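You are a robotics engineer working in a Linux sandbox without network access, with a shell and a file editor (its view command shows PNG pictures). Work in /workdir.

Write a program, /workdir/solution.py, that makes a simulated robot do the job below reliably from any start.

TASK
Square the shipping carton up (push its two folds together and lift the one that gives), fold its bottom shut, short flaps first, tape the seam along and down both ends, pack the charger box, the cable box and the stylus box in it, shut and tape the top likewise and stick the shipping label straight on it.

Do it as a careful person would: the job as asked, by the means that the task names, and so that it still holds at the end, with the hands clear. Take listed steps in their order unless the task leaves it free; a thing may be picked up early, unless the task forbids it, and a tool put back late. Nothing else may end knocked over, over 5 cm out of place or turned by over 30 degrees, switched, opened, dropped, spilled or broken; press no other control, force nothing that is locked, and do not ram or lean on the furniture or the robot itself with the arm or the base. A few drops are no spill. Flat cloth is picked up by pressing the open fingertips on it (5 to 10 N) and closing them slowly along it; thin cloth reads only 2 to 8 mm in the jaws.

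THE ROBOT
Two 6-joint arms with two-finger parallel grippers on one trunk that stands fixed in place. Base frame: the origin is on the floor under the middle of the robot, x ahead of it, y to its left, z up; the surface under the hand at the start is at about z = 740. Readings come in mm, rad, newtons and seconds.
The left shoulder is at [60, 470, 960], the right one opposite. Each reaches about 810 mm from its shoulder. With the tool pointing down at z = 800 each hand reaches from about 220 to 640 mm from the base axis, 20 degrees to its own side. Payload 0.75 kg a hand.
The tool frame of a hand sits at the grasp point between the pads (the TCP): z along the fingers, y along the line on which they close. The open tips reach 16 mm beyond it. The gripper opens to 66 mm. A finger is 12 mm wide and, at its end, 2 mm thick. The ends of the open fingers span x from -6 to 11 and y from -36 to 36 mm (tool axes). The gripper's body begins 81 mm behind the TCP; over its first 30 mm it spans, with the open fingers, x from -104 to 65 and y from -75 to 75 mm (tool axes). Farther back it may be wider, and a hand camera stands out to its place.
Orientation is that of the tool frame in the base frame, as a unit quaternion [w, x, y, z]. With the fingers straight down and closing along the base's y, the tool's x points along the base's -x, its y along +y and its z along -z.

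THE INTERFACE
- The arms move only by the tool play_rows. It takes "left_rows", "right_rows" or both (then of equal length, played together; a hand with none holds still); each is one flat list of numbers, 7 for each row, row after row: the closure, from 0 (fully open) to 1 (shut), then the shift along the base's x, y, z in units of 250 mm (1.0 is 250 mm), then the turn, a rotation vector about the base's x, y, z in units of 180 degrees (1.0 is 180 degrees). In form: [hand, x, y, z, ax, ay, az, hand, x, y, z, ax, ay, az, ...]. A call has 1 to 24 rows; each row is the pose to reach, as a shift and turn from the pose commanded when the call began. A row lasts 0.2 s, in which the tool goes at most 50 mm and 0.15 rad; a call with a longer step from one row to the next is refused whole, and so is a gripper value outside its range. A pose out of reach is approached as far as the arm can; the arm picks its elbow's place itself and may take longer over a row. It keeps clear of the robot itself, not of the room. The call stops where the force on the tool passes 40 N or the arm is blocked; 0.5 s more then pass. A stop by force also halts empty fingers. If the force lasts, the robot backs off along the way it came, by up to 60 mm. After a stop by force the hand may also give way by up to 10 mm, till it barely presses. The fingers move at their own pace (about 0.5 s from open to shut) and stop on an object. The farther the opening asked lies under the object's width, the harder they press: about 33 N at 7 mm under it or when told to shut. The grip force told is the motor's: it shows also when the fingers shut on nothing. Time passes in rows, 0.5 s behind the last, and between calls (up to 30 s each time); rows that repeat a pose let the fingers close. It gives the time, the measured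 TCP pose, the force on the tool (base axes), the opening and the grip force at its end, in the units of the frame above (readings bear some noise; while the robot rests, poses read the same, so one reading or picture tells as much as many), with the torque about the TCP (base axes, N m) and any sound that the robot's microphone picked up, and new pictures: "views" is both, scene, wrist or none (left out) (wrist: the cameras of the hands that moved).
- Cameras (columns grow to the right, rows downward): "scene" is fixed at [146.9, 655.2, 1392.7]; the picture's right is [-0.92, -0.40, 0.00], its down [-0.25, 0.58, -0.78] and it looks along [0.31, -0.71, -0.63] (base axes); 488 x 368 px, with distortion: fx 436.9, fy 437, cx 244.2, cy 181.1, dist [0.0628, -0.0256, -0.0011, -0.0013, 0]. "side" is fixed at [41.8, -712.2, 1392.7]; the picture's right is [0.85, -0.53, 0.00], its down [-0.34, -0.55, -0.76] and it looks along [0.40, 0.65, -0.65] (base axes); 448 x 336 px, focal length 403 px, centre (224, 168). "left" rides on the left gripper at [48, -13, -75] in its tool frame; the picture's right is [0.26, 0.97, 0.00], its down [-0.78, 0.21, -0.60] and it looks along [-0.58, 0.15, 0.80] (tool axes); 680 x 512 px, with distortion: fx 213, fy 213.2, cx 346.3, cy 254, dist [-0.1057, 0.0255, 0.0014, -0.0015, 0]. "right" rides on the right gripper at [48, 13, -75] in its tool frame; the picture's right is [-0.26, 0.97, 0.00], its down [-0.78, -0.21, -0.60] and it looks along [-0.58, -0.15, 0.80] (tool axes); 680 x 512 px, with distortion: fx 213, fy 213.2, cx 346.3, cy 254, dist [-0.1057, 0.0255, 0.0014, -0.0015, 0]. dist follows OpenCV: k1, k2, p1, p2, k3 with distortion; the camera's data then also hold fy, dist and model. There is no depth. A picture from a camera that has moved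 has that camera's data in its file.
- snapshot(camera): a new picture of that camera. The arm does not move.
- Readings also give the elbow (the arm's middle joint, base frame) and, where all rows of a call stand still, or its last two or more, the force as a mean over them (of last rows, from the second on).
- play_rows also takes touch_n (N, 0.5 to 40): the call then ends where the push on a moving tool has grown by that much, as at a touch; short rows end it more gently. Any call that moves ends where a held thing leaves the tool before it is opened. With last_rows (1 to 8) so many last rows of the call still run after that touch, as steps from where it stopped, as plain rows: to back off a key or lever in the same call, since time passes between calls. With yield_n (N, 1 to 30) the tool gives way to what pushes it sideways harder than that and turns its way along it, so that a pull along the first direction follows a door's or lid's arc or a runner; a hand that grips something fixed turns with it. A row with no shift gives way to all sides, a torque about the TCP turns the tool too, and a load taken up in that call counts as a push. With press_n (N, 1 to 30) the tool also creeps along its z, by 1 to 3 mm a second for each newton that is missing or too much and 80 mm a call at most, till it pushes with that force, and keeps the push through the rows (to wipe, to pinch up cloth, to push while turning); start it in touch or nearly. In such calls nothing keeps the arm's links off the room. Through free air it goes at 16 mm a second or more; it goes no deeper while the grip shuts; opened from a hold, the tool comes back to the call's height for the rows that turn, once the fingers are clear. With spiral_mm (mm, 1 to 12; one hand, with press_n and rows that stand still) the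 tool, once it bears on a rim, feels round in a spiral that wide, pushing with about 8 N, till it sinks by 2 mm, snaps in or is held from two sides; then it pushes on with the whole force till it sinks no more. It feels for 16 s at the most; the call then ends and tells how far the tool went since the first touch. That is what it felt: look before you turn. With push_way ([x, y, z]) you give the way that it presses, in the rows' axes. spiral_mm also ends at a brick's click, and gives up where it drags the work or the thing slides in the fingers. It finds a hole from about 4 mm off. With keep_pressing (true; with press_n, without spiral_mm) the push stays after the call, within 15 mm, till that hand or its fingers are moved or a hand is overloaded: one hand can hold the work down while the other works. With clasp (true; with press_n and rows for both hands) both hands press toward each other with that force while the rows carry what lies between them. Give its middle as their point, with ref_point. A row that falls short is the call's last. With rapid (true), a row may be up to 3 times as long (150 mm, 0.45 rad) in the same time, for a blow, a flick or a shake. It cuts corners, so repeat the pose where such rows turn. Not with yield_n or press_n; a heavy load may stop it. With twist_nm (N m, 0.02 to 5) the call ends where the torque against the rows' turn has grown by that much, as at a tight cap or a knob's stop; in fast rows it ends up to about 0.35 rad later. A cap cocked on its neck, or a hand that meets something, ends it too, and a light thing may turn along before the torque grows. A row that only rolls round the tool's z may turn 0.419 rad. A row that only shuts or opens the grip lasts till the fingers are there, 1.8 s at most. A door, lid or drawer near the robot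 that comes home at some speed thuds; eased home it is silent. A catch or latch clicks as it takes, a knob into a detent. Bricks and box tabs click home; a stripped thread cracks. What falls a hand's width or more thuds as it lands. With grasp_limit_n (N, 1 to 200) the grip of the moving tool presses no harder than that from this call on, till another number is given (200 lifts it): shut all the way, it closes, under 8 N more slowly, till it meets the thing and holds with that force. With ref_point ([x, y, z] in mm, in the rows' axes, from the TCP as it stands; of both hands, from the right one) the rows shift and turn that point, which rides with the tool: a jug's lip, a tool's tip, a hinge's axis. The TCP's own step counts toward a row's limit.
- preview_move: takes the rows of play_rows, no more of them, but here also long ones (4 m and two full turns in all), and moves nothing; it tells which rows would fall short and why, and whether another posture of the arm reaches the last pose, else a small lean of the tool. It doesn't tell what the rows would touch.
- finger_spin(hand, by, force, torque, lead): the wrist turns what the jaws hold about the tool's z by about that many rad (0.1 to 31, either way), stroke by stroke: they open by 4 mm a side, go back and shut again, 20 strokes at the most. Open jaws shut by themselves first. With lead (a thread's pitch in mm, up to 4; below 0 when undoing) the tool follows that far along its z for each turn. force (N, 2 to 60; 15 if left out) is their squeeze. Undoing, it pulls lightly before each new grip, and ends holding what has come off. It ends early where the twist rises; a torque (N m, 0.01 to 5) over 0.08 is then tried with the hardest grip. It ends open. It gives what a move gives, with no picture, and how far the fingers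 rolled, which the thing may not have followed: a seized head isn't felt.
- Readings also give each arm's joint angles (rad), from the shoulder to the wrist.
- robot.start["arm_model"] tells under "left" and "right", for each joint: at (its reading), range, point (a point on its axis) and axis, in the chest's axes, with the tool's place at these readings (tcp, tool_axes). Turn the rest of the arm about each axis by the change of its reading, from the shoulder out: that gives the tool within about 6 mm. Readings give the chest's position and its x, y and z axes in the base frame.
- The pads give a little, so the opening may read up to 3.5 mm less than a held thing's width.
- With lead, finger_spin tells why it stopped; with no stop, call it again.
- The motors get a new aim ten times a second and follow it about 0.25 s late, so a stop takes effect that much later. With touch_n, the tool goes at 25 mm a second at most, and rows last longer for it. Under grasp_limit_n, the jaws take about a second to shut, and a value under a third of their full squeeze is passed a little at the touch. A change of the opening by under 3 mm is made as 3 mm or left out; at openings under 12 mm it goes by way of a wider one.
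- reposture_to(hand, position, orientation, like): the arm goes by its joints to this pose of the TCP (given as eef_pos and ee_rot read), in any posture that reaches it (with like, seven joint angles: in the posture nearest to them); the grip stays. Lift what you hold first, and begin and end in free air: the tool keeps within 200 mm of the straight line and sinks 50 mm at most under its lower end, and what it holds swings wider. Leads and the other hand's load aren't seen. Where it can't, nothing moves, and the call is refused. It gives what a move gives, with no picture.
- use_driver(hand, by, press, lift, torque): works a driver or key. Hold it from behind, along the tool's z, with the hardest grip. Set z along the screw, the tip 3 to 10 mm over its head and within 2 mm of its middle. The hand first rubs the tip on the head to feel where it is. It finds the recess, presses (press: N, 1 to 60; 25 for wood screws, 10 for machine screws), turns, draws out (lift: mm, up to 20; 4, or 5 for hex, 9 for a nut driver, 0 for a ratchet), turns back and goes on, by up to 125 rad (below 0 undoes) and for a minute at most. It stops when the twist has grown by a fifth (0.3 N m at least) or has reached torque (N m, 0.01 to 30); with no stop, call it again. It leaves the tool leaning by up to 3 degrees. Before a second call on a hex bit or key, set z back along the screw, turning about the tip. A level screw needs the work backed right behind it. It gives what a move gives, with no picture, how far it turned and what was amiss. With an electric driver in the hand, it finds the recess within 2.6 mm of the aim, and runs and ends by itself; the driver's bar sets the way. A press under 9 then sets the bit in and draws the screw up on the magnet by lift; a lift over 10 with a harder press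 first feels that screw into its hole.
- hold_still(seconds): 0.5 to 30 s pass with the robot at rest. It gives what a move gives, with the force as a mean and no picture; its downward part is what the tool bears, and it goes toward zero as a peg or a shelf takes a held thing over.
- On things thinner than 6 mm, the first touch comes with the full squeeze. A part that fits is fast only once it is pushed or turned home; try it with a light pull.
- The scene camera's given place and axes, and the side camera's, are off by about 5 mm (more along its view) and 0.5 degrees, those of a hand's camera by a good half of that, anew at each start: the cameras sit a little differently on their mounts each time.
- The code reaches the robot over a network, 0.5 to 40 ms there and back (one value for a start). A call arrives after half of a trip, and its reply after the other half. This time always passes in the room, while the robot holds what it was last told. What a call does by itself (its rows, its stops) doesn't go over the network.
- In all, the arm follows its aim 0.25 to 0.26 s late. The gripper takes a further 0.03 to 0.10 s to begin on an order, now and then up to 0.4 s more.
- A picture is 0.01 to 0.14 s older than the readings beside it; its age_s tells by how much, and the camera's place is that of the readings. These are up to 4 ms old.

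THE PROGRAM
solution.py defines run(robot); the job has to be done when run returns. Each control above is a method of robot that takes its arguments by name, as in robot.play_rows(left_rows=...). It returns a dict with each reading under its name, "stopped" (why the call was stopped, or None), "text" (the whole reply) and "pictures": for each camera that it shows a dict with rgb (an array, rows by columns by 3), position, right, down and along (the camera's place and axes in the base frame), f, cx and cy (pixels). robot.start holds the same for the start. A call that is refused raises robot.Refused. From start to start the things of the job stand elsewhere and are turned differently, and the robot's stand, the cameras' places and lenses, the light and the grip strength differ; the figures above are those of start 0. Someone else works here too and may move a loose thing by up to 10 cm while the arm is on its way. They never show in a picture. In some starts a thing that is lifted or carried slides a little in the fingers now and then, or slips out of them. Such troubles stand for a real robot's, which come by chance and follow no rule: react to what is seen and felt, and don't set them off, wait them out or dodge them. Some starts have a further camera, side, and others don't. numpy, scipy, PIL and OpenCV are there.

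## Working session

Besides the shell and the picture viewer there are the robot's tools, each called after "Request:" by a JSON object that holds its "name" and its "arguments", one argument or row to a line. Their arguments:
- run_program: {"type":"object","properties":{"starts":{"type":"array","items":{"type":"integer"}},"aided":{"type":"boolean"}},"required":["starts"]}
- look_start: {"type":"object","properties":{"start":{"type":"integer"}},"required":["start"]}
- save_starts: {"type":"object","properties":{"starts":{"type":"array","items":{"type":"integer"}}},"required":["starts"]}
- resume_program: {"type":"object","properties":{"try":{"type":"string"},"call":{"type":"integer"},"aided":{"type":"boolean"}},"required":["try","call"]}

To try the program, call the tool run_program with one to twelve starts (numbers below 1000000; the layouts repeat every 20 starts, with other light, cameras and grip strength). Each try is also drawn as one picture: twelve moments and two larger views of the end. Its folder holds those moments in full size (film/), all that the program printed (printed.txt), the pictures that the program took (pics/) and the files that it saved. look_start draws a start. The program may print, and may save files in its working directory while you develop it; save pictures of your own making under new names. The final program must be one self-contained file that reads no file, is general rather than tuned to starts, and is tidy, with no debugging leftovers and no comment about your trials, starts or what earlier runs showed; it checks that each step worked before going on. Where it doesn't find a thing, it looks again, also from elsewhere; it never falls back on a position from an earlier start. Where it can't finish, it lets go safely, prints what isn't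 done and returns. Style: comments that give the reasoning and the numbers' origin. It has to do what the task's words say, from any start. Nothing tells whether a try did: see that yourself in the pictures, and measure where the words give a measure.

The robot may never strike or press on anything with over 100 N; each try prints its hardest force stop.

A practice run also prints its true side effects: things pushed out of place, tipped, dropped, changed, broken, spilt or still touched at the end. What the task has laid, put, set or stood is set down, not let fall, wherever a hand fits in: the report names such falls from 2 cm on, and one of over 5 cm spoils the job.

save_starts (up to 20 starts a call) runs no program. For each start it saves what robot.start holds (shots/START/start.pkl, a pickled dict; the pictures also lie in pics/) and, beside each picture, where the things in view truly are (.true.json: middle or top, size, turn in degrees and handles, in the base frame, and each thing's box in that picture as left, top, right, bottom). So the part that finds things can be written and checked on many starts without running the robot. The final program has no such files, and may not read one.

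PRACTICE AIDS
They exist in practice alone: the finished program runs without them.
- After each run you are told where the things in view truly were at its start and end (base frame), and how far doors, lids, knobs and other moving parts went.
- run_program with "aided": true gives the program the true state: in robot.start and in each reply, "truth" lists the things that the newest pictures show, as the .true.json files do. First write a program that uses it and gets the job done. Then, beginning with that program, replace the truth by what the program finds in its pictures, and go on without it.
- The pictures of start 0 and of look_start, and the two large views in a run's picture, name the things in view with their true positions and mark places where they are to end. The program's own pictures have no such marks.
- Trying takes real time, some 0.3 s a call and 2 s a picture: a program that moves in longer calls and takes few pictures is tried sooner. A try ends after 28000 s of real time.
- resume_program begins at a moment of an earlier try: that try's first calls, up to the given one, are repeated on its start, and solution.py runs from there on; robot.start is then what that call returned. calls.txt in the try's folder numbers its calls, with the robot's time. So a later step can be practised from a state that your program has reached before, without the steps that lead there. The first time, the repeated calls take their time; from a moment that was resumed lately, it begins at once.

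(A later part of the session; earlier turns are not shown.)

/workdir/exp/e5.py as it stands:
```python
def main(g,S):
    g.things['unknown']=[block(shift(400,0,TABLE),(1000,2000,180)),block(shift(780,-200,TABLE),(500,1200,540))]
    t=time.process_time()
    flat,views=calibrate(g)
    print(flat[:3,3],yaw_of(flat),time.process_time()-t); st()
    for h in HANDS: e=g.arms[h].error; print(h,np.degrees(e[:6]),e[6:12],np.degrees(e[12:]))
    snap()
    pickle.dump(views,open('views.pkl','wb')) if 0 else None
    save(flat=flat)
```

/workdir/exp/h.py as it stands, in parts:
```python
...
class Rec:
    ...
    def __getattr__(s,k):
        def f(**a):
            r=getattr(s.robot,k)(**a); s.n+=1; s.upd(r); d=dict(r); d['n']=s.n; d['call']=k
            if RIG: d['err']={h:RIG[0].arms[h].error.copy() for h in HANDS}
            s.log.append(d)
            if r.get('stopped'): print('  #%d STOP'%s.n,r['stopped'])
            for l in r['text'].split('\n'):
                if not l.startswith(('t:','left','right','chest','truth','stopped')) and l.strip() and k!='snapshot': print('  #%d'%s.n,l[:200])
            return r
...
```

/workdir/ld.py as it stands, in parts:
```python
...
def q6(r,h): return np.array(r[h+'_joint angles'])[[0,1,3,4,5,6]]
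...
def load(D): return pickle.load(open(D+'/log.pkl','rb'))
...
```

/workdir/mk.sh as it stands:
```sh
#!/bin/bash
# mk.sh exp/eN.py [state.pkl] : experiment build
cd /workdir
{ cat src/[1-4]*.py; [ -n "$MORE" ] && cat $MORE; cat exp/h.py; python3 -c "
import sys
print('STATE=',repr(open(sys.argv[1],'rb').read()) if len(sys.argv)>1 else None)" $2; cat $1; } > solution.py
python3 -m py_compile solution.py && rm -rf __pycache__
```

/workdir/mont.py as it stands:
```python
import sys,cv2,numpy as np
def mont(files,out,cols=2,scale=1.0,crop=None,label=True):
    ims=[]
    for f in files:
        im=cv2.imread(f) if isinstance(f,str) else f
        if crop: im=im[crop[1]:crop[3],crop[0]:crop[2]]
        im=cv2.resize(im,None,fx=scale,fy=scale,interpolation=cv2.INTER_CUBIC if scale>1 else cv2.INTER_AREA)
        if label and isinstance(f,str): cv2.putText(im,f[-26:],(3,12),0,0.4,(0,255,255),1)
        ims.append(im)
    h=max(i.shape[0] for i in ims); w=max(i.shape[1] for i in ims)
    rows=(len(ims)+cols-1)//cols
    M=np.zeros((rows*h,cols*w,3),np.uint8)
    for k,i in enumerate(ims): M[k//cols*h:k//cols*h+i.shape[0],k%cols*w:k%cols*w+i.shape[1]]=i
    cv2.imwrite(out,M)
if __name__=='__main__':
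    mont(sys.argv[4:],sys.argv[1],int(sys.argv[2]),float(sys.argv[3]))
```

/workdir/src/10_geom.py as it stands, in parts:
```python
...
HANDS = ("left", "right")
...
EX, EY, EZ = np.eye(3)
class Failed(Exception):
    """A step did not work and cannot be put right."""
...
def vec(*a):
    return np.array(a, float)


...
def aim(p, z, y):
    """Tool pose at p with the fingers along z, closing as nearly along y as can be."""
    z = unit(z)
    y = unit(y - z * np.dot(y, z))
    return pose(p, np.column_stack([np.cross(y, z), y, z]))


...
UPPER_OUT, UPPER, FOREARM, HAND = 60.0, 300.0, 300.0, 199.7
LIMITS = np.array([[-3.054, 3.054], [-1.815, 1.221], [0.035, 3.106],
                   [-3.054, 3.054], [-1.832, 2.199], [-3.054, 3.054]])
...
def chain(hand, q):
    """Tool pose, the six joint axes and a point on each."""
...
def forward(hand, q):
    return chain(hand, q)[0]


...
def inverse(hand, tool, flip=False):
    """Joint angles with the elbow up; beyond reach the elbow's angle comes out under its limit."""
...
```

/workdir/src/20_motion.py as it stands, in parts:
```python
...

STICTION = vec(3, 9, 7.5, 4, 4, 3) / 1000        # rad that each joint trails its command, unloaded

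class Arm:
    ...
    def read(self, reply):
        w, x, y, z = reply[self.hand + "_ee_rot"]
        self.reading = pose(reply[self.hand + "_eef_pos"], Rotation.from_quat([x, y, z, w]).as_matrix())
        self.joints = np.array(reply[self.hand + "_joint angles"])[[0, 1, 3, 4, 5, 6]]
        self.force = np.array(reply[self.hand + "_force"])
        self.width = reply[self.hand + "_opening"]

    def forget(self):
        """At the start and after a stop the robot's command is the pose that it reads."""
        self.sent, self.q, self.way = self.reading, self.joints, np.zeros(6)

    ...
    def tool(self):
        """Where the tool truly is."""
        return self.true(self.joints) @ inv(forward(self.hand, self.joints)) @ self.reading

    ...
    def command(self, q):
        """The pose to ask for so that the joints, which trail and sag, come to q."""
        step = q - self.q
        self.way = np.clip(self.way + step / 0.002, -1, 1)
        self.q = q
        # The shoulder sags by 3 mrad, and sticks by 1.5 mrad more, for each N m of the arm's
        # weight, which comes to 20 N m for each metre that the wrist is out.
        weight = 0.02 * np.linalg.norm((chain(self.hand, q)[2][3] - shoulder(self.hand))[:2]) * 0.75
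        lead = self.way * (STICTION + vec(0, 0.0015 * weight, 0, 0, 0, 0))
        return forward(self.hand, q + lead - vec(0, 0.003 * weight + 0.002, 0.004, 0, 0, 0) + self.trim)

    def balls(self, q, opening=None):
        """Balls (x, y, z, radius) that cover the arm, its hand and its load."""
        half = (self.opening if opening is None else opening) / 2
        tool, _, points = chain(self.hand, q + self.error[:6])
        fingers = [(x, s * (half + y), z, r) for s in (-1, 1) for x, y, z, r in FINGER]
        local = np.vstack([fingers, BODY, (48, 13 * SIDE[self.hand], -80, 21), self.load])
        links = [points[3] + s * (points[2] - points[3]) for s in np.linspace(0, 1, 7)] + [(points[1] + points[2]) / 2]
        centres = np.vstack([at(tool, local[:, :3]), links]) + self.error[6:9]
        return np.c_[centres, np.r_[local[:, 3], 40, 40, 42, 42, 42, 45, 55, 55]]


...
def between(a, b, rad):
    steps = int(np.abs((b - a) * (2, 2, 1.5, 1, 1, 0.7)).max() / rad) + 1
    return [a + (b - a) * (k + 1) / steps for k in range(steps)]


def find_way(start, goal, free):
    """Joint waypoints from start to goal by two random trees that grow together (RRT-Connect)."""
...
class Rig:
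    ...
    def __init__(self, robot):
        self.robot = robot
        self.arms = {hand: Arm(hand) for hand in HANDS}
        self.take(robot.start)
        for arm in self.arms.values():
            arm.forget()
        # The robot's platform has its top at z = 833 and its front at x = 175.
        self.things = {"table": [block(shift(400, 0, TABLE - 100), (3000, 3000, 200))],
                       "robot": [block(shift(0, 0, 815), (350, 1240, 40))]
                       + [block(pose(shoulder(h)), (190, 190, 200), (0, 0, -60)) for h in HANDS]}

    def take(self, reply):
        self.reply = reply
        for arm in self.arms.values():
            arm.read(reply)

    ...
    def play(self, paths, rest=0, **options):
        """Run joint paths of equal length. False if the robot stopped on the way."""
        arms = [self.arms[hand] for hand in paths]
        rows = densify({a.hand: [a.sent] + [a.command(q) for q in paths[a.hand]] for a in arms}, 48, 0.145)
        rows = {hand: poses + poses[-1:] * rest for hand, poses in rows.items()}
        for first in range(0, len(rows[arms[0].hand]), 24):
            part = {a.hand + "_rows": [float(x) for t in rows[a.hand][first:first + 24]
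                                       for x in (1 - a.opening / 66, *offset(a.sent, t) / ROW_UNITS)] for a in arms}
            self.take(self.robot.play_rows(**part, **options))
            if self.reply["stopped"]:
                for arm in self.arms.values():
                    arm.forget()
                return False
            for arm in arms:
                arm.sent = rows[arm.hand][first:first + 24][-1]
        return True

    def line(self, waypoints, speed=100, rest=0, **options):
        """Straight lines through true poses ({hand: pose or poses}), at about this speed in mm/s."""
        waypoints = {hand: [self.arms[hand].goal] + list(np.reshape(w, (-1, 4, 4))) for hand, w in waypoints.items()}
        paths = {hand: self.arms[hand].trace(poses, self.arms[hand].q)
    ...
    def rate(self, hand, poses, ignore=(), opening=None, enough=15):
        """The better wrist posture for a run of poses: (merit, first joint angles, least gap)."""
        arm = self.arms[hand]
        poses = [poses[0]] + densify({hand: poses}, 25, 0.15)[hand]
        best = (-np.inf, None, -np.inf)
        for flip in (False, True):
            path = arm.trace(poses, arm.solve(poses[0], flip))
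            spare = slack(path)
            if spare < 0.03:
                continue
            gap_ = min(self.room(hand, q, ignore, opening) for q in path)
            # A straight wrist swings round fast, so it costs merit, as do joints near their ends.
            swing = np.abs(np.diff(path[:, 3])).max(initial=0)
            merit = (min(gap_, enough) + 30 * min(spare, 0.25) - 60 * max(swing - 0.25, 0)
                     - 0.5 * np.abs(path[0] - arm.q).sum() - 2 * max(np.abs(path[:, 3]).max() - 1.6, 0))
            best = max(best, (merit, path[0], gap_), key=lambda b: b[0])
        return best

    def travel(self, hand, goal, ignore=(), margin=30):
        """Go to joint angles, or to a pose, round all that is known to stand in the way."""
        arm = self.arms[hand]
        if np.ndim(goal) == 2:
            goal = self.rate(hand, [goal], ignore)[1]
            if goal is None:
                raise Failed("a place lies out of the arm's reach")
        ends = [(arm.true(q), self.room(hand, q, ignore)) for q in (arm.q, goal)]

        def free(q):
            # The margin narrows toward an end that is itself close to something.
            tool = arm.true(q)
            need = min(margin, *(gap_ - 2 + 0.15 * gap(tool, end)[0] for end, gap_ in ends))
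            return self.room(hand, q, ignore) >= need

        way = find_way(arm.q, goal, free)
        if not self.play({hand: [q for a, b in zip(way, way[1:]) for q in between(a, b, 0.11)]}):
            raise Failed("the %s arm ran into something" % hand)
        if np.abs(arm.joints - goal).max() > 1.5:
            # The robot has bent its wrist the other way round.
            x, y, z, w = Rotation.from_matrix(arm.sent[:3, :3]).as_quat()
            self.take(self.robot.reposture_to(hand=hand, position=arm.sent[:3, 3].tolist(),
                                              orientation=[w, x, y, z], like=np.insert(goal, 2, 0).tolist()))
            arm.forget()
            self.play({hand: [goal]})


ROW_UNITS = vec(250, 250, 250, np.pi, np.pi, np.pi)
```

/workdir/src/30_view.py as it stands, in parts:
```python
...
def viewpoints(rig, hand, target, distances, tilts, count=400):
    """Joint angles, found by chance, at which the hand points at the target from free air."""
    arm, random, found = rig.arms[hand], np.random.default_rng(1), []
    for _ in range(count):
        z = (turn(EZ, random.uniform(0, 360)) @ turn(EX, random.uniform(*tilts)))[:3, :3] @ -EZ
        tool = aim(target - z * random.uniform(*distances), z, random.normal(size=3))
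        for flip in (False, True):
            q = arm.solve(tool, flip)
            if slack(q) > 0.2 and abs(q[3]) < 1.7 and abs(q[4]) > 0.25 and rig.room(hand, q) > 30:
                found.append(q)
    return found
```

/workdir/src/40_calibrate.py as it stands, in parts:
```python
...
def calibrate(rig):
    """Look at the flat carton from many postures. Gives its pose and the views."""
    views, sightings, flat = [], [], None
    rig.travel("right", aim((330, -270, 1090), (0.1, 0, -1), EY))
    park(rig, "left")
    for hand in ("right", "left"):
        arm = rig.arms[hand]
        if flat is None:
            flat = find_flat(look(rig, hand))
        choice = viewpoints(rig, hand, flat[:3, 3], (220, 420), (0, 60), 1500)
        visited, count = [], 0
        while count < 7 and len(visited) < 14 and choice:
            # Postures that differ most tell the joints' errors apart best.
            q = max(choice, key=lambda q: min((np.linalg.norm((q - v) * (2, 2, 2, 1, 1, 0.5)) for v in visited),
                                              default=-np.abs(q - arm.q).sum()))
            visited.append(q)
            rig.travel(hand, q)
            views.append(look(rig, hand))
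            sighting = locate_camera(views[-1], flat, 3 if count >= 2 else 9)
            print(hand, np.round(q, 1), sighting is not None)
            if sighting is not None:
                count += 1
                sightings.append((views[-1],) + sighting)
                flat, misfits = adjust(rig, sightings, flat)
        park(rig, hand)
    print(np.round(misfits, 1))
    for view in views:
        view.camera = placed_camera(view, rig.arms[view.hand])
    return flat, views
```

Request:
{"name": "run_program", "arguments": {
  "starts": [14],
  "aided": true
}}

```text
start 14: the program ran to its end; ended at 83 s after 38 calls; force stops 1, the hardest at 40 N; side effects: none; picture: runs/008_start14/film.png
truly, at the start (base frame, mm): shipping carton middle [424.0, -91.0, 742.0], turned -92.0 degrees; charger box middle [356.0, 84.0, 758.0], turned 37.0 degrees; shipping carton inside top [380.0, -89.0, 818.0], turned -92.0 degrees; cable box middle [357.0, 255.0, 752.0], turned 98.0 degrees; stylus box middle [258.0, 123.0, 751.0], turned -97.0 degrees; shipping label middle [526.0, 179.0, 815.0], turned -107.0 degrees; shipping carton left bottom flap middle [341.0, -53.0, 748.0], turned to 0.0 degrees (shut 90.0, open 0.0); shipping carton front bottom flap middle [335.0, -88.0, 742.0], turned to 0.0 degrees (shut 90.0, open 0.0); shipping carton left wall middle [426.0, -56.0, 748.0], turned to 2.0 degrees (shut 90.0, open 0.0); label feeder middle [551.0, 172.0, 777.0], turned -107.0 degrees; shipping carton back bottom flap middle [330.0, -238.0, 751.0], turned to 0.0 degrees (shut 90.0, open 0.0); shipping carton back wall middle [419.0, -241.0, 751.0], turned to 178.0 degrees (shut 90.0, open 0.0); shipping carton left top flap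 middle [510.0, -59.0, 748.0], turned to 0.0 degrees (shut 90.0, open 0.0); shipping carton front top flap middle [513.0, -94.0, 742.0], turned to 0.0 degrees (shut 90.0, open 0.0); shipping carton back top flap middle [508.0, -244.0, 751.0], turned to 0.0 degrees (shut 90.0, open 0.0); leaflet middle [704.0, -155.0, 873.0], turned -108.0 degrees
truly, at the end (base frame, mm): shipping carton middle [424.0, -91.0, 742.0], turned -92.0 degrees; charger box middle [356.0, 84.0, 758.0], turned 37.0 degrees; shipping carton inside top [380.0, -89.0, 818.0], turned -92.0 degrees; cable box middle [357.0, 255.0, 752.0], turned 98.0 degrees; stylus box middle [258.0, 123.0, 751.0], turned -97.0 degrees; shipping label middle [526.0, 179.0, 815.0], turned -107.0 degrees; shipping carton left wall middle [426.0, -56.0, 748.0], turned to 2.0 degrees (shut 90.0, open 0.0); label feeder middle [551.0, 172.0, 777.0], turned -107.0 degrees; shipping carton left top flap middle [510.0, -59.0, 748.0], turned to 0.0 degrees (shut 90.0, open 0.0); shipping carton left bottom flap middle [341.0, -53.0, 748.0], turned to 0.0 degrees (shut 90.0, open 0.0); shipping carton front top flap middle [513.0, -94.0, 742.0], turned to 0.0 degrees (shut 90.0, open 0.0); shipping carton front bottom flap middle [335.0, -88.0, 742.0], turned to 0.0 degrees (shut 90.0, open 0.0); red tape gun middle [381.0, -495.0, 769.0], turned 9.0 degrees; shipping carton back bottom flap middle [330.0, -238.0, 751.0], turned to 0.0 degrees (shut 90.0, open 0.0); leaflet middle [704.0, -155.0, 873.0], turned -108.0 degrees; shipping carton back wall middle [419.0, -241.0, 751.0], turned to 178.0 degrees (shut 90.0, open 0.0)
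truly, parts that move: shipping carton left bottom flap turns from 90 (shut) to 0 (open) degrees: 0 at the start, 0 to 0 on the way, 0 at the end; shipping carton front bottom flap turns from 90 (shut) to 0 (open) degrees: 0 at the start, 0 to 0 on the way, 0 at the end; shipping carton left wall turns from 90 (shut) to 0 (open) degrees: 2 at the start, 2 to 2 on the way, 2 at the end; shipping carton back bottom flap turns from 90 (shut) to 0 (open) degrees: 0 at the start, 0 to 0 on the way, 0 at the end; shipping carton back wall turns from 90 (shut) to 0 (open) degrees: 178 at the start, 178 to 178 on the way, 178 at the end; shipping carton left top flap turns from 90 (shut) to 0 (open) degrees: 0 at the start, 0 to 0 on the way, 0 at the end; shipping carton front top flap turns from 90 (shut) to 0 (open) degrees: 0 at the start, 0 to 0 on the way, 0 at the end; shipping carton back top flap turns from 90 (shut) to 0 (open) degrees: 0 at the start, 0 to 0 on the way, 0 at the end
EXC
```

```bash
cd /workdir && cat runs/008_start14/out.txt; tail -5 runs/008_start14/calls.txt | cut -c1-200
```

```text
right [ 0.7  0.   1.3 -0.1  1.6  0.5] True
right [ 1.4 -0.   2.6  1.7 -0.8  1.8] True
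right [-0.3  0.   2.6  1.4  1.  -2.7] True
right [ 2.1 -0.3  2.5 -0.9  1.5  0.6] True
right [ 0.2 -1.   2.5  0.4  1.   2.8] True
right [ 0.9 -0.3  2.5 -0.8  0.4 -1.9] True
right [ 0.9  0.8  0.6 -0.3  2.  -2.6] True
left [1.  0.  1.7 0.1 0.8 0.3] True
left [ 1.6  0.9  0.4 -0.7  1.7  2.8] True
left [ 0.7  0.8  0.4  0.5  1.7 -1.7] True
  #38 STOP stopped in row 2 (left hand): the force on the tool passed its limit at 40 N (the readings are from after the stop); the commanded pose is now the measured one
  #38 stops so far: 1, the hardest at 40 N
Traceback (most recent call last):
  File "solution.py", line 732, in run
    try: main(g,S)
         ~~~~^^^^^
  File "solution.py", line 740, in main
    flat,views=calibrate(g)
               ~~~~~~~~~^^^
  File "solution.py", line 681, in calibrate
    rig.travel(hand, q)
    ~~~~~~~~~~^^^^^^^^^
  File "solution.py", line 425, in travel
    raise Failed("the %s arm ran into something" % hand)
<run_path>.Failed: the left arm ran into something
34 73.8 s snapshot
35 79.7 s play_rows
36 81.6 s play_rows
37 81.7 s snapshot
38 82.8 s play_rows
```

View /workdir/runs/008_start14/film.png

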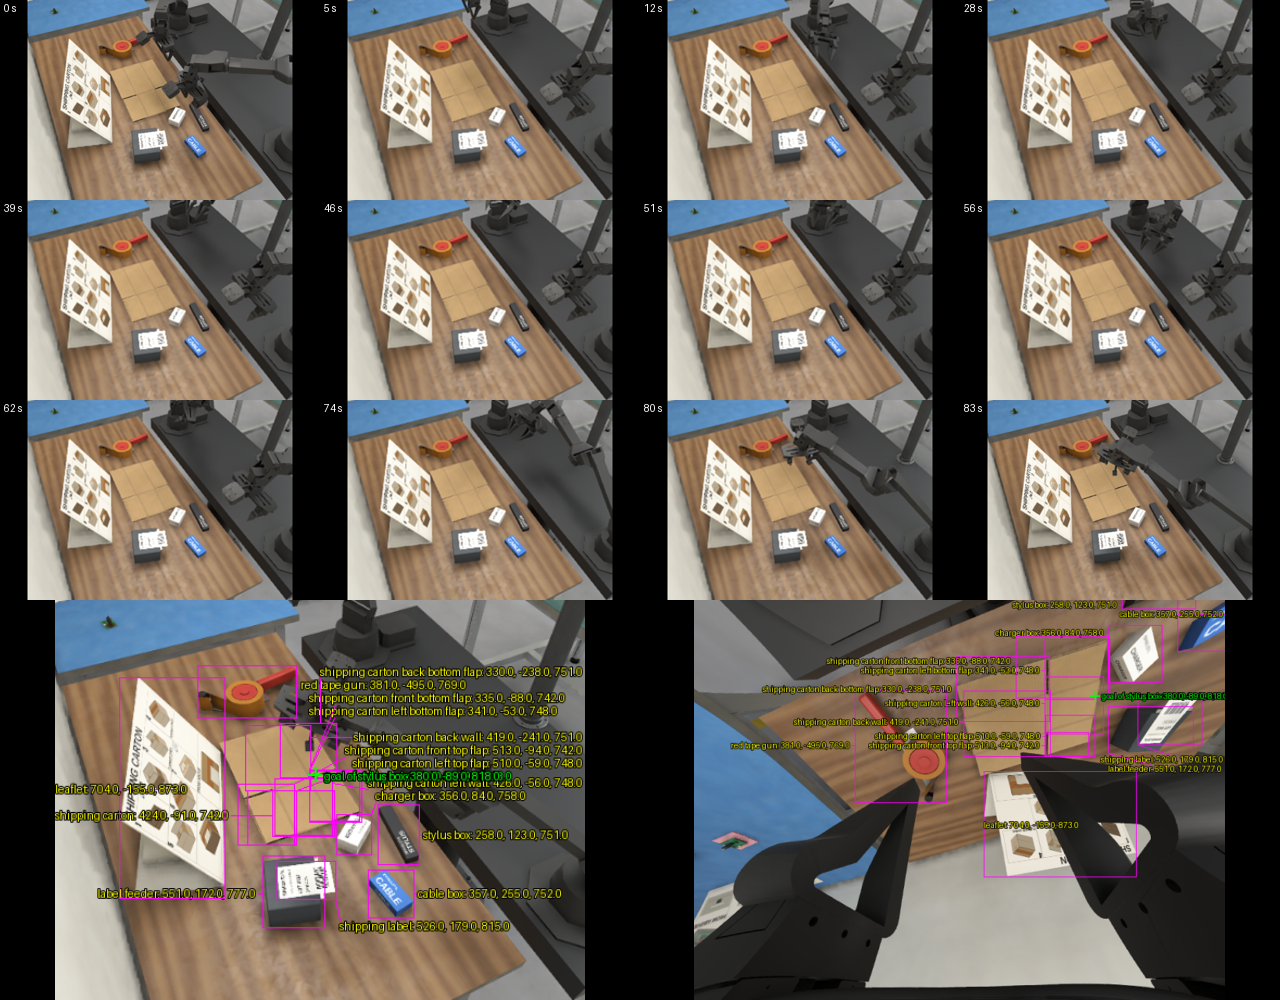

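```bash
cd /workdir && python3 - <<'E'
from ld import *
R=[]
for D in('runs/006_start4','runs/006_start0','runs/008_start14'):
    for r in load(D):
        for h in HANDS:
            if h+'_force' in r: R.append((q6(r,h)[2],np.linalg.norm(r[h+'_force']),q6(r,h)[4]))
R=np.array(R)
for a in np.arange(.3,2.9,.2):
    m=(R[:,0]>=a)&(R[:,0]<a+.2)
    if m.any(): print(round(a,1),m.sum(),R[m,1].max().round(1),np.median(R[m,1]).round(1))
m=abs(R[:,2])<.3; print(R[m])
L=load('runs/008_start14'); print(L[-2].keys())
for r in L[-4:]: print(r['n'],r.get('left_joint angles'),r.get('left_force'))
E
```

```text
0.3 2 26.2 17.4
0.5 3 27.5 26.9
0.7 4 23.1 20.5
0.9 12 22.1 19.8
1.1 14 21.4 18.4
1.3 24 19.3 16.2
1.5 29 16.8 14.5
1.7 52 15.8 6.7
1.9 162 15.2 2.3
2.1 11 13.0 10.6
2.3 7 12.3 10.5
2.5 9 12.9 11.5
2.7 1 11.7 11.7
[[ 2.13 12.5   0.05]
 [ 2.41  3.36 -0.04]]
dict_keys(['stopped', 'text', 'taken', 'truth', 'pictures', 'n', 'call', 'err'])
35 [0.85, 0.883, 0.0, 0.213, 0.26, 1.778, -0.831] [1.3, -1.8, -0.1]
36 [0.696, 0.908, 0.0, 0.089, 0.466, 1.826, -1.574] [11.8, -9.8, 13.2]
37 None None
38 [0.7, 0.937, 0.0, 0.086, 0.466, 1.847, -1.566] [25.9, -21.1, 17.8]
```

```bash
cd /workdir && python3 - <<'E'
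s=open('src/10_geom.py').read()
s=s.replace('''LIMITS = np.array([[-3.054, 3.054], [-1.815, 1.221], [0.035, 3.106],''','''# Two ranges are cut short: the elbow stays out of the room behind the robot, and bent, since near the
# stretched arm the joints' friction reads as 40 N on the tool.
LIMITS = np.array([[-3.054, 3.054], [-0.9, 1.221], [0.6, 3.106],''')
open('src/10_geom.py','w').write(s)
E
./mk.sh exp/e5.py
```

```text
(no output)
```

Request:
{"name": "run_program", "arguments": {
  "starts": [14],
  "aided": true
}}

```text
start 14: the program ran to its end; ended at 153 s after 57 calls; force stops 0; side effects: none; picture: runs/009_start14/film.png
truly, at the start (base frame, mm): shipping carton middle [424.0, -91.0, 742.0], turned -92.0 degrees; charger box middle [356.0, 84.0, 758.0], turned 37.0 degrees; shipping carton inside top [380.0, -89.0, 818.0], turned -92.0 degrees; cable box middle [357.0, 255.0, 752.0], turned 98.0 degrees; stylus box middle [258.0, 123.0, 751.0], turned -97.0 degrees; shipping label middle [526.0, 179.0, 815.0], turned -107.0 degrees; shipping carton left bottom flap middle [341.0, -53.0, 748.0], turned to 0.0 degrees (shut 90.0, open 0.0); shipping carton front bottom flap middle [335.0, -88.0, 742.0], turned to 0.0 degrees (shut 90.0, open 0.0); shipping carton left wall middle [426.0, -56.0, 748.0], turned to 2.0 degrees (shut 90.0, open 0.0); label feeder middle [551.0, 172.0, 777.0], turned -107.0 degrees; shipping carton back bottom flap middle [330.0, -238.0, 751.0], turned to 0.0 degrees (shut 90.0, open 0.0); shipping carton back wall middle [419.0, -241.0, 751.0], turned to 178.0 degrees (shut 90.0, open 0.0); shipping carton left top flap middle [510.0, -59.0, 748.0], turned to 0.0 degrees (shut 90.0, open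 0.0); shipping carton front top flap middle [513.0, -94.0, 742.0], turned to 0.0 degrees (shut 90.0, open 0.0); shipping carton back top flap middle [508.0, -244.0, 751.0], turned to 0.0 degrees (shut 90.0, open 0.0); leaflet middle [704.0, -155.0, 873.0], turned -108.0 degrees
truly, at the end (base frame, mm): shipping carton middle [424.0, -91.0, 742.0], turned -92.0 degrees; charger box middle [356.0, 84.0, 758.0], turned 37.0 degrees; shipping carton inside top [380.0, -89.0, 818.0], turned -92.0 degrees; cable box middle [357.0, 255.0, 752.0], turned 98.0 degrees; stylus box middle [258.0, 123.0, 751.0], turned -97.0 degrees; shipping label middle [526.0, 179.0, 815.0], turned -107.0 degrees; red tape gun middle [381.0, -495.0, 769.0], turned 9.0 degrees; shipping carton back bottom flap middle [330.0, -238.0, 751.0], turned to 0.0 degrees (shut 90.0, open 0.0)
truly, parts that move: shipping carton left bottom flap turns from 90 (shut) to 0 (open) degrees: 0 at the start, 0 to 0 on the way, 0 at the end; shipping carton front bottom flap turns from 90 (shut) to 0 (open) degrees: 0 at the start, 0 to 0 on the way, 0 at the end; shipping carton left wall turns from 90 (shut) to 0 (open) degrees: 2 at the start, 2 to 2 on the way, 2 at the end; shipping carton back bottom flap turns from 90 (shut) to 0 (open) degrees: 0 at the start, 0 to 0 on the way, 0 at the end; shipping carton back wall turns from 90 (shut) to 0 (open) degrees: 178 at the start, 178 to 178 on the way, 178 at the end; shipping carton left top flap turns from 90 (shut) to 0 (open) degrees: 0 at the start, 0 to 0 on the way, 0 at the end; shipping carton front top flap turns from 90 (shut) to 0 (open) degrees: 0 at the start, 0 to 0 on the way, 0 at the end; shipping carton back top flap turns from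 90 (shut) to 0 (open) degrees: 0 at the start, 0 to 0 on the way, 0 at the end
```

```bash
cd /workdir && cat $(ls -d runs/* | tail -1)/out.txt
```

```text
right [ 0.7  0.   1.3 -0.1  1.6  0.5] True
right [ 1.4 -0.   2.6  1.7 -0.8  1.8] True
right [-0.3  0.   2.6  1.4  1.  -2.7] True
right [ 2.1 -0.3  2.5 -0.9  1.5  0.6] True
right [ 0.  -0.5  2.4  0.7  1.   2.6] True
right [ 0.9 -0.3  2.5 -0.8  0.4 -1.9] True
right [ 1.6  0.7  1.2 -0.8  1.8 -1.9] True
left [1.  0.  1.7 0.1 0.8 0.3] True
left [ 1.6  0.9  0.9 -0.9  1.4 -1.6] True
left [ 0.5  0.1  2.2 -1.7 -0.8  2.6] True
left [ 1.6  0.   2.3  1.6 -0.7 -0.9] True
left [ 1.7  0.1  2.1 -1.3  0.8 -2.5] True
left [ 1.3  0.5  0.8 -0.2  1.4  2.6] True
left [ 0.6 -0.1  2.5 -1.5 -0.6 -2. ] True
[1.2 2.2 4.1 2.6 2.2 2.2 1.6 2.2 3.3 1.9 3.5 3.5 3.4 1.1]
[ 421.1 -163.5  740. ] -1.9238545709352217 6.968281075
#56  l[ 305  381 1123] e[-2  2 10] F[ 0 -1 -8] w66 r[ 300 -391 1172] e[ -8 -18  57] F[0 2 0] w66
     carton [424 -91 742] y-92 t0 wall 2?,- b:0?,0?,0?,0 t:0?,-,0?,0?
left [-0.3 -0.6 -0.1  1.3 -0.1  2.1] [-2.2  3.8 -3.8 -1.   3.2  3.4] [ 0.3 -0.1 -0.1]
right [-1.1 -0.2  0.4  4.3  0.1  2.4] [ 2.2 -3.8  0.8  2.1 -2.3 -0.4] [-0.1 -0.1  0.1]
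saved at 57
```

```bash
cd /workdir && python3 - <<'E'
from ld import *
L=load('runs/009_start14')
for r in L[:34]:
    if 'right_force' in r: print(r['n'],q6(r,'right'),r['right_force'],r['t'],[l for l in r['text'].split('\n') if 'allow' not in l and not l.startswith(('left_','right_','chest','t:','truth'))])
print(L[-1]['taken'])
E
```

```text
1 [ 0.67 -0.14  1.6  -0.06  1.58  0.67] [9.7, 9.0, 5.3] 2.6 []
2 [ 0.67 -0.14  1.6  -0.06  1.58  0.67] [8.2, 7.2, 4.4] 5.3 []
4 [ 0.71  0.02  1.32 -0.04  1.6   0.53] [-9.1, -9.1, -8.9] 7.5 []
6 [ 1.14 -0.02  2.13 -0.15  0.05  2.68] [6.4, 12.1, -4.3] 11.9 ['right hand out of reach, approached as far as the arm can: row 15 (row 15: joint 6 at its end (1 is at the shoulder); short by 7.0 mm and 0.052 rad)']
7 [ 1.36 -0.02  2.57  1.7  -0.8   1.84] [3.9, 8.9, -7.5] 15.1 []
8 [ 1.37 -0.02  2.57  1.7  -0.81  1.84] [3.3, 5.3, -3.4] 15.9 []
10 [ 0.67 -0.23  2.41  1.83 -0.05 -0.26] [-0.5, 2.2, 1.1] 19.9 ["right hand out of reach, approached as far as the arm can: row 15 (row 15: the arm can't take that pose from this posture; short by 11.0 mm and 0.105 rad)"]
11 [ 0.09 -0.2   2.64  1.83  0.93 -1.47] [0.3, 2.7, 6.3] 22.0 []
13 [ 1.18 -0.29  2.13  0.09  0.96  0.75] [2.0, 0.0, -8.3] 27.7 []
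14 [ 2.02 -0.24  2.21 -1.13  1.39  1.61] [0.8, 1.8, 4.9] 32.4 []
16 [ 1.38 -0.14  1.78 -0.43  1.45  3.06] [-1.8, -7.0, -4.9] 37.5 ['right hand out of reach, approached as far as the arm can: row 21 (row 21: joint 6 at its end (1 is at the shoulder); short by 7.0 mm and 0.105 rad)']
17 [ 1.37 -0.14  1.77 -0.42  1.45  3.06] [-2.3, -4.3, -5.0] 38.2 ['right hand out of reach, approached as far as the arm can: row 1 (row 1: joint 6 at its end (1 is at the shoulder); short by 9.0 mm and 0.105 rad)']
19 [ 1.38 -0.41  2.44 -0.98  0.52  1.14] [0.1, 10.8, -0.1] 43.8 []
20 [ 1.24  0.18  1.57 -0.1   1.45 -2.23] [-4.1, -12.9, -4.6] 49.2 []
21 [ 1.57  0.44  1.39 -0.71  1.63 -3.05] [0.2, -0.6, 3.3] 52.1 []
23 [ 1.57  0.45  1.39 -0.71  1.63 -3.06] [0.3, -16.5, -2.4] 53.1 ['right hand out of reach, approached as far as the arm can: row 1 (row 1: joint 6 at its end (1 is at the shoulder); short by 17.0 mm and 0.035 rad)']
25 [ 1.02 -0.02  1.56 -0.56  1.67 -1.83] [7.1, 11.4, 4.1] 58.7 []
26 [ 0.49 -0.28  1.52 -0.25  1.91 -0.69] [1.2, 0.3, -7.6] 63.6 []
27 [ 0.48 -0.28  1.52 -0.25  1.91 -0.69] [2.0, 1.7, -4.2] 67.1 []
29 [ 0.48 -0.28  1.51 -0.25  1.92 -0.69] [3.1, 2.5, -1.8] 73.3 []
30 [ 0.48 -0.28  1.51 -0.25  1.92 -0.69] [3.9, 2.3, -0.3] 75.9 []
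32 [ 0.48 -0.29  1.51 -0.25  1.92 -0.68] [5.0, 1.8, 0.7] 82.3 []
33 [ 0.48 -0.29  1.51 -0.25  1.92 -0.68] [4.0, 2.0, 1.4] 84.8 ["left hand out of reach, approached as far as the arm can: row 10 (row 10: the arm can't take that pose from this posture; short by 6.0 mm and 0.07 rad)"]
34 [ 0.48 -0.29  1.51 -0.25  1.92 -0.68] [3.3, 2.3, 0.8] 87.2 []
```

```bash
cd /workdir && python3 - <<'E'
s=open('src/20_motion.py').read()
a=s.index('        way = find_way(arm.q, goal, free)'); b=s.index('ROW_UNITS = vec')
s=s[:a]+'''        way = find_way(arm.q, goal, free)
        path = [q for a, b in zip(way, way[1:]) for q in between(a, b, 0.11)]
        # Poses do not tell the wrist which way to bend on from straight; there it goes by its joints.
        straight = ndimage.binary_dilation([abs(q[4]) < 0.15 for q in path])
        for by_joints, run in itertools.groupby(zip(straight, path), key=lambda s: s[0]):
            run = [q for _, q in run]
            if not (all(self.reposture(hand, q) for q in run[::-6][::-1]) if by_joints else self.play({hand: run})):
                raise Failed("the %s arm did not get through" % hand)

    def reposture(self, hand, q):
        arm, tool = self.arms[hand], forward(hand, q)
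        x, y, z, w = Rotation.from_matrix(tool[:3, :3]).as_quat()
        self.take(self.robot.reposture_to(hand=hand, position=tool[:3, 3].tolist(), orientation=[w, x, y, z],
                                          like=np.insert(q, 2, 0).tolist()))
        for stopped in self.arms.values() if self.reply["stopped"] else [arm]:
            stopped.forget()
        return not self.reply["stopped"]
'''
s=s.replace('''STICTION = vec(''','''ROW_UNITS = vec(250, 250, 250, np.pi, np.pi, np.pi)
STICTION = vec(''')
s=s.replace('''                return False
            for arm in arms:
''','''                return False
            if "out of reach" in self.reply["text"]:
                # The call has ended at a pose that is not told; a move to where it is makes it known.
                for arm in arms:
                    self.reposture(arm.hand, arm.joints)
                return False
            for arm in arms:
''')
s=s.replace('''        for arm in self.arms.values():
            arm.forget()
        # The robot's''','''        for arm in self.arms.values():
            arm.forget()
        # The robot's''')
s=s.replace('''            if spare < 0.03:''','''            if spare < 0.03 or np.abs(path[:, 4]).min() < 0.12:''')
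open('src/20_motion.py','w').write(s)
s=open('src/40_calibrate.py').read()
s=s.replace('''    rig.travel("right", aim((330''','''    for hand in HANDS:
        rig.reposture(hand, rig.arms[hand].joints)
    rig.travel("right", aim((330''')
open('src/40_calibrate.py','w').write(s)
s=open('src/30_view.py').read()
s=s.replace("abs(q[3]) < 1.7 and abs(q[4]) > 0.25","abs(q[3]) < 1.5 and abs(q[5]) < 2.2 and abs(q[4]) > 0.25")
open('src/30_view.py','w').write(s)
s=open('exp/h.py').read()
s=s.replace("if not l.startswith(('t:','left','right','chest','truth','stopped'))","if ('reach' in l or not l.startswith(('t:','left','right','chest','truth','stopped')))")
open('exp/h.py','w').write(s)
E
./mk.sh exp/e5.py
```

```text
(no output)
```

Request:
{"name": "run_program", "arguments": {
  "starts": [14],
  "aided": true
}}

```text
start 14: the program ran to its end; ended at 125 s after 54 calls; force stops 0; side effects: none; picture: runs/010_start14/film.png
truly, at the start (base frame, mm): shipping carton middle [424.0, -91.0, 742.0], turned -92.0 degrees; charger box middle [356.0, 84.0, 758.0], turned 37.0 degrees; shipping carton inside top [380.0, -89.0, 818.0], turned -92.0 degrees; cable box middle [357.0, 255.0, 752.0], turned 98.0 degrees; stylus box middle [258.0, 123.0, 751.0], turned -97.0 degrees; shipping label middle [526.0, 179.0, 815.0], turned -107.0 degrees; shipping carton left bottom flap middle [341.0, -53.0, 748.0], turned to 0.0 degrees (shut 90.0, open 0.0); shipping carton front bottom flap middle [335.0, -88.0, 742.0], turned to 0.0 degrees (shut 90.0, open 0.0); shipping carton left wall middle [426.0, -56.0, 748.0], turned to 2.0 degrees (shut 90.0, open 0.0); label feeder middle [551.0, 172.0, 777.0], turned -107.0 degrees; shipping carton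 back bottom flap middle [330.0, -238.0, 751.0], turned to 0.0 degrees (shut 90.0, open 0.0); shipping carton back wall middle [419.0, -241.0, 751.0], turned to 178.0 degrees (shut 90.0, open 0.0); shipping carton left top flap middle [510.0, -59.0, 748.0], turned to 0.0 degrees (shut 90.0, open 0.0); shipping carton front top flap middle [513.0, -94.0, 742.0], turned to 0.0 degrees (shut 90.0, open 0.0); shipping carton back top flap middle [508.0, -244.0, 751.0], turned to 0.0 degrees (shut 90.0, open 0.0); leaflet middle [704.0, -155.0, 873.0], turned -108.0 degrees
truly, at the end (base frame, mm): shipping carton middle [424.0, -91.0, 742.0], turned -92.0 degrees; charger box middle [356.0, 84.0, 758.0], turned 37.0 degrees; shipping carton inside top [380.0, -89.0, 818.0], turned -92.0 degrees; cable box middle [357.0, 255.0, 752.0], turned 98.0 degrees; stylus box middle [258.0, 123.0, 751.0], turned -97.0 degrees; shipping label middle [526.0, 179.0, 815.0], turned -107.0 degrees; red tape gun middle [381.0, -495.0, 769.0], turned 9.0 degrees; shipping carton back bottom flap middle [330.0, -238.0, 751.0], turned to 0.0 degrees (shut 90.0, open 0.0); shipping carton back wall middle [419.0, -241.0, 751.0], turned to 178.0 degrees (shut 90.0, open 0.0); shipping carton back top flap middle [508.0, -244.0, 751.0], turned to 0.0 degrees (shut 90.0, open 0.0)
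truly, parts that move: shipping carton left bottom flap turns from 90 (shut) to 0 (open) degrees: 0 at the start, 0 to 0 on the way, 0 at the end; shipping carton front bottom flap turns from 90 (shut) to 0 (open) degrees: 0 at the start, 0 to 0 on the way, 0 at the end; shipping carton left wall turns from 90 (shut) to 0 (open) degrees: 2 at the start, 2 to 2 on the way, 2 at the end; shipping carton back bottom flap turns from 90 (shut) to 0 (open) degrees: 0 at the start, 0 to 0 on the way, 0 at the end; shipping carton back wall turns from 90 (shut) to 0 (open) degrees: 178 at the start, 178 to 178 on the way, 178 at the end; shipping carton left top flap turns from 90 (shut) to 0 (open) degrees: 0 at the start, 0 to 0 on the way, 0 at the end; shipping carton front top flap turns from 90 (shut) to 0 (open) degrees: 0 at the start, 0 to 0 on the way, 0 at the end; shipping carton back top flap turns from 90 (shut) to 0 (open) degrees: 0 at the start, 0 to 0 on the way, 0 at the end
```

```bash
cd /workdir && cat $(ls -d runs/* | tail -1)/out.txt
```

```text
right [ 0.7  0.   1.3 -0.1  1.6  0.5] True
right [-0.7 -0.2  2.4  0.9  1.4 -1.3] True
right [ 2.1 -0.3  2.5 -0.9  1.5  0.6] True
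right [ 0.7 -0.4  2.6 -0.2  0.3 -1.2] True
right [ 1.6  0.7  1.2 -0.8  1.8 -1.9] True
right [-0.2  0.5  1.1  0.6  1.9 -2.1] True
right [ 0.1 -0.1  2.4  1.   0.8  2.1] True
left [1.  0.  1.7 0.1 0.8 0.3] True
left [ 1.6  0.9  0.9 -0.9  1.4 -1.6] True
left [ 0.6 -0.1  2.5 -1.5 -0.6 -2. ] True
left [ 0.6  0.5  0.9  0.6  1.5 -1.2] True
left [ 1.4  0.2  2.2  1.3 -0.6  0.5] True
left [ 1.5  0.1  2.1 -1.4  0.7 -1.7] True
left [ 1.2  0.4  0.9 -0.2  1.4  1.8] True
[2.  1.4 1.8 2.3 2.5 1.6 1.9 2.  1.6 1.9 2.6 3.1 3.3 3.4]
[ 420.6 -164.1  740. ] -1.9366411077478158 7.112610269
#53  l[ 309  376 1133] e[ 2 -4 20] F[ 7 -4  8] w66 r[ 305 -374 1121] e[-2  0  6] F[2 0 1] w66
     carton [424 -91 742] y-92 t0 wall 2?,2 b:0?,0?,0?,0 t:0?,0,0?,0
left [-0.2 -0.4 -0.3  1.4 -0.1  2.2] [-2.3  4.3 -5.   0.3  2.4  2.9] [ 0.3 -0.1 -0.1]
right [-1.  -0.3  0.2  4.5  0.4  2.3] [ 2.3 -4.3 -0.3  1.4 -1.6  0.7] [-0.  -0.1  0. ]
saved at 54
```

```bash
cd /workdir && cat > lag.py <<'E'
from ld import *
rows=[]
for D in('runs/006_start4','runs/006_start0'):
    L=load(D)
    for h in HANDS:
        prev=None
        for r in L:
            q=q6(r,h); c=inverse(h,r['cmd'][h],q[4]<0)
            T,ax,pt=chain(h,q)
            m=(pt[2]*0.35+pt[3]*0.4+T[:3,3]*0.25)
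            G=np.array([np.cross(m-pt[1],-EZ)@ax[1]]+[np.cross((pt[3]+T[:3,3])/2-pt[j],-EZ)@ax[j] for j in (2,3,4)])/1000
            if prev is not None: rows.append((c-q,c-prev,np.r_[0,G,0]))
            prev=c
E,Dq,G=map(np.array,zip(*rows))
for j in range(6):
    ok=(abs(Dq[:,j])>.06)&(abs(E[:,j])<.06)
    A=np.c_[np.sign(Dq[ok,j]),G[ok,j],np.ones(ok.sum()),np.sign(Dq[ok,j])*abs(G[ok,j])]
    for cols in([0,1,2,3],[0,1,3],[0,1],[0]):
        x=np.linalg.lstsq(A[:,cols],E[ok,j]*1000,rcond=None)[0]; print(j,cols,x,np.std(A[:,cols]@x-E[ok,j]*1000).round(1),G[ok,j].min().round(2),G[ok,j].max().round(2))
E
python3 lag.py
```

```text
0 [0, 1, 2, 3] [2.97 0.   0.17 0.  ] 1.8 0.0 0.0
0 [0, 1, 3] [2.95 0.   0.  ] 1.8 0.0 0.0
0 [0, 1] [2.95 0.  ] 1.8 0.0 0.0
0 [0] [2.95] 1.8 0.0 0.0
1 [0, 1, 2, 3] [ 10.05 -62.22  -1.77  25.22] 2.1 0.08 0.51
1 [0, 1, 3] [ 11.   -66.81  23.07] 2.1 0.08 0.51
1 [0, 1] [ 18.66 -64.43] 3.2 0.08 0.51
1 [0] [16.82] 7.9 0.08 0.51
2 [0, 1, 2, 3] [ 14.22   5.46  -6.2  -19.56] 3.3 0.19 0.35
2 [0, 1, 3] [ 12.8  -15.03 -15.5 ] 3.4 0.19 0.35
2 [0, 1] [  8.22 -14.53] 3.4 0.19 0.35
2 [0] [7.97] 3.4 0.19 0.35
3 [0, 1, 2, 3] [  2.76 -85.95   0.3   22.17] 3.8 -0.05 0.06
3 [0, 1, 3] [  2.82 -85.14  20.2 ] 3.8 -0.05 0.06
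3 [0, 1] [  3.2  -92.23] 3.8 -0.05 0.06
3 [0] [4.7] 4.4 -0.05 0.06
4 [0, 1, 2, 3] [  3.9  -67.74  -1.04  28.14] 3.5 -0.06 0.07
4 [0, 1, 3] [  3.89 -78.48  28.26] 3.6 -0.06 0.07
4 [0, 1] [  4.64 -79.84] 3.6 -0.06 0.07
4 [0] [4.65] 4.1 -0.06 0.07
5 [0, 1, 2, 3] [3.31 0.   0.1  0.  ] 5.1 0.0 0.0
5 [0, 1, 3] [3.31 0.   0.  ] 5.1 0.0 0.0
5 [0, 1] [3.31 0.  ] 5.1 0.0 0.0
5 [0] [3.31] 5.1 0.0 0.0
```

```bash
cd /workdir && rm lag.py && python3 - <<'E'
s=open('src/20_motion.py').read()
a=s.index("        # The shoulder sags by 3 mrad"); b=s.index("    def balls(")
s=s[:a]+'''        # Sag and the shoulder's friction grow with the lever (mm) of the weight beyond each joint.
        tool, axes, points = chain(self.hand, q)
        middles = np.tile((points[3] + tool[:3, 3]) / 2, (6, 1))
        middles[1] = 0.35 * points[2] + 0.4 * points[3] + 0.25 * tool[:3, 3]
        lever = (np.cross(middles - points, -EZ) * axes).sum(1)
        lead = self.way * (STICTION + vec(0, 23e-6, 0, 0, 0, 0) * np.abs(lever))
        return forward(self.hand, q + lead - SAG * lever + self.trim)

'''+s[b:]
s=s.replace("STICTION = vec(3, 9, 7.5, 4, 4, 3) / 1000        # rad that each joint trails its command, unloaded","STICTION = vec(3, 10, 7.5, 4, 4, 3) / 1000       # rad that each joint trails its command, measured\nSAG = vec(0, 67, 15, 85, 85, 0) / 1e6            # rad for each mm of lever, measured")
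open('src/20_motion.py','w').write(s)
E
cp runs/010_start14/state_54.pkl st14.pkl; python3 - <<'E'
from ld import *
L=load('runs/010_start14')
fs=[r['pictures'][h]['rgb'][:,:,::-1] for r in L for h in HANDS if h in r.get('pictures',{})]
mont(fs[:12],'v/a.png',4,.5)
E
```

```text
(no output)
```

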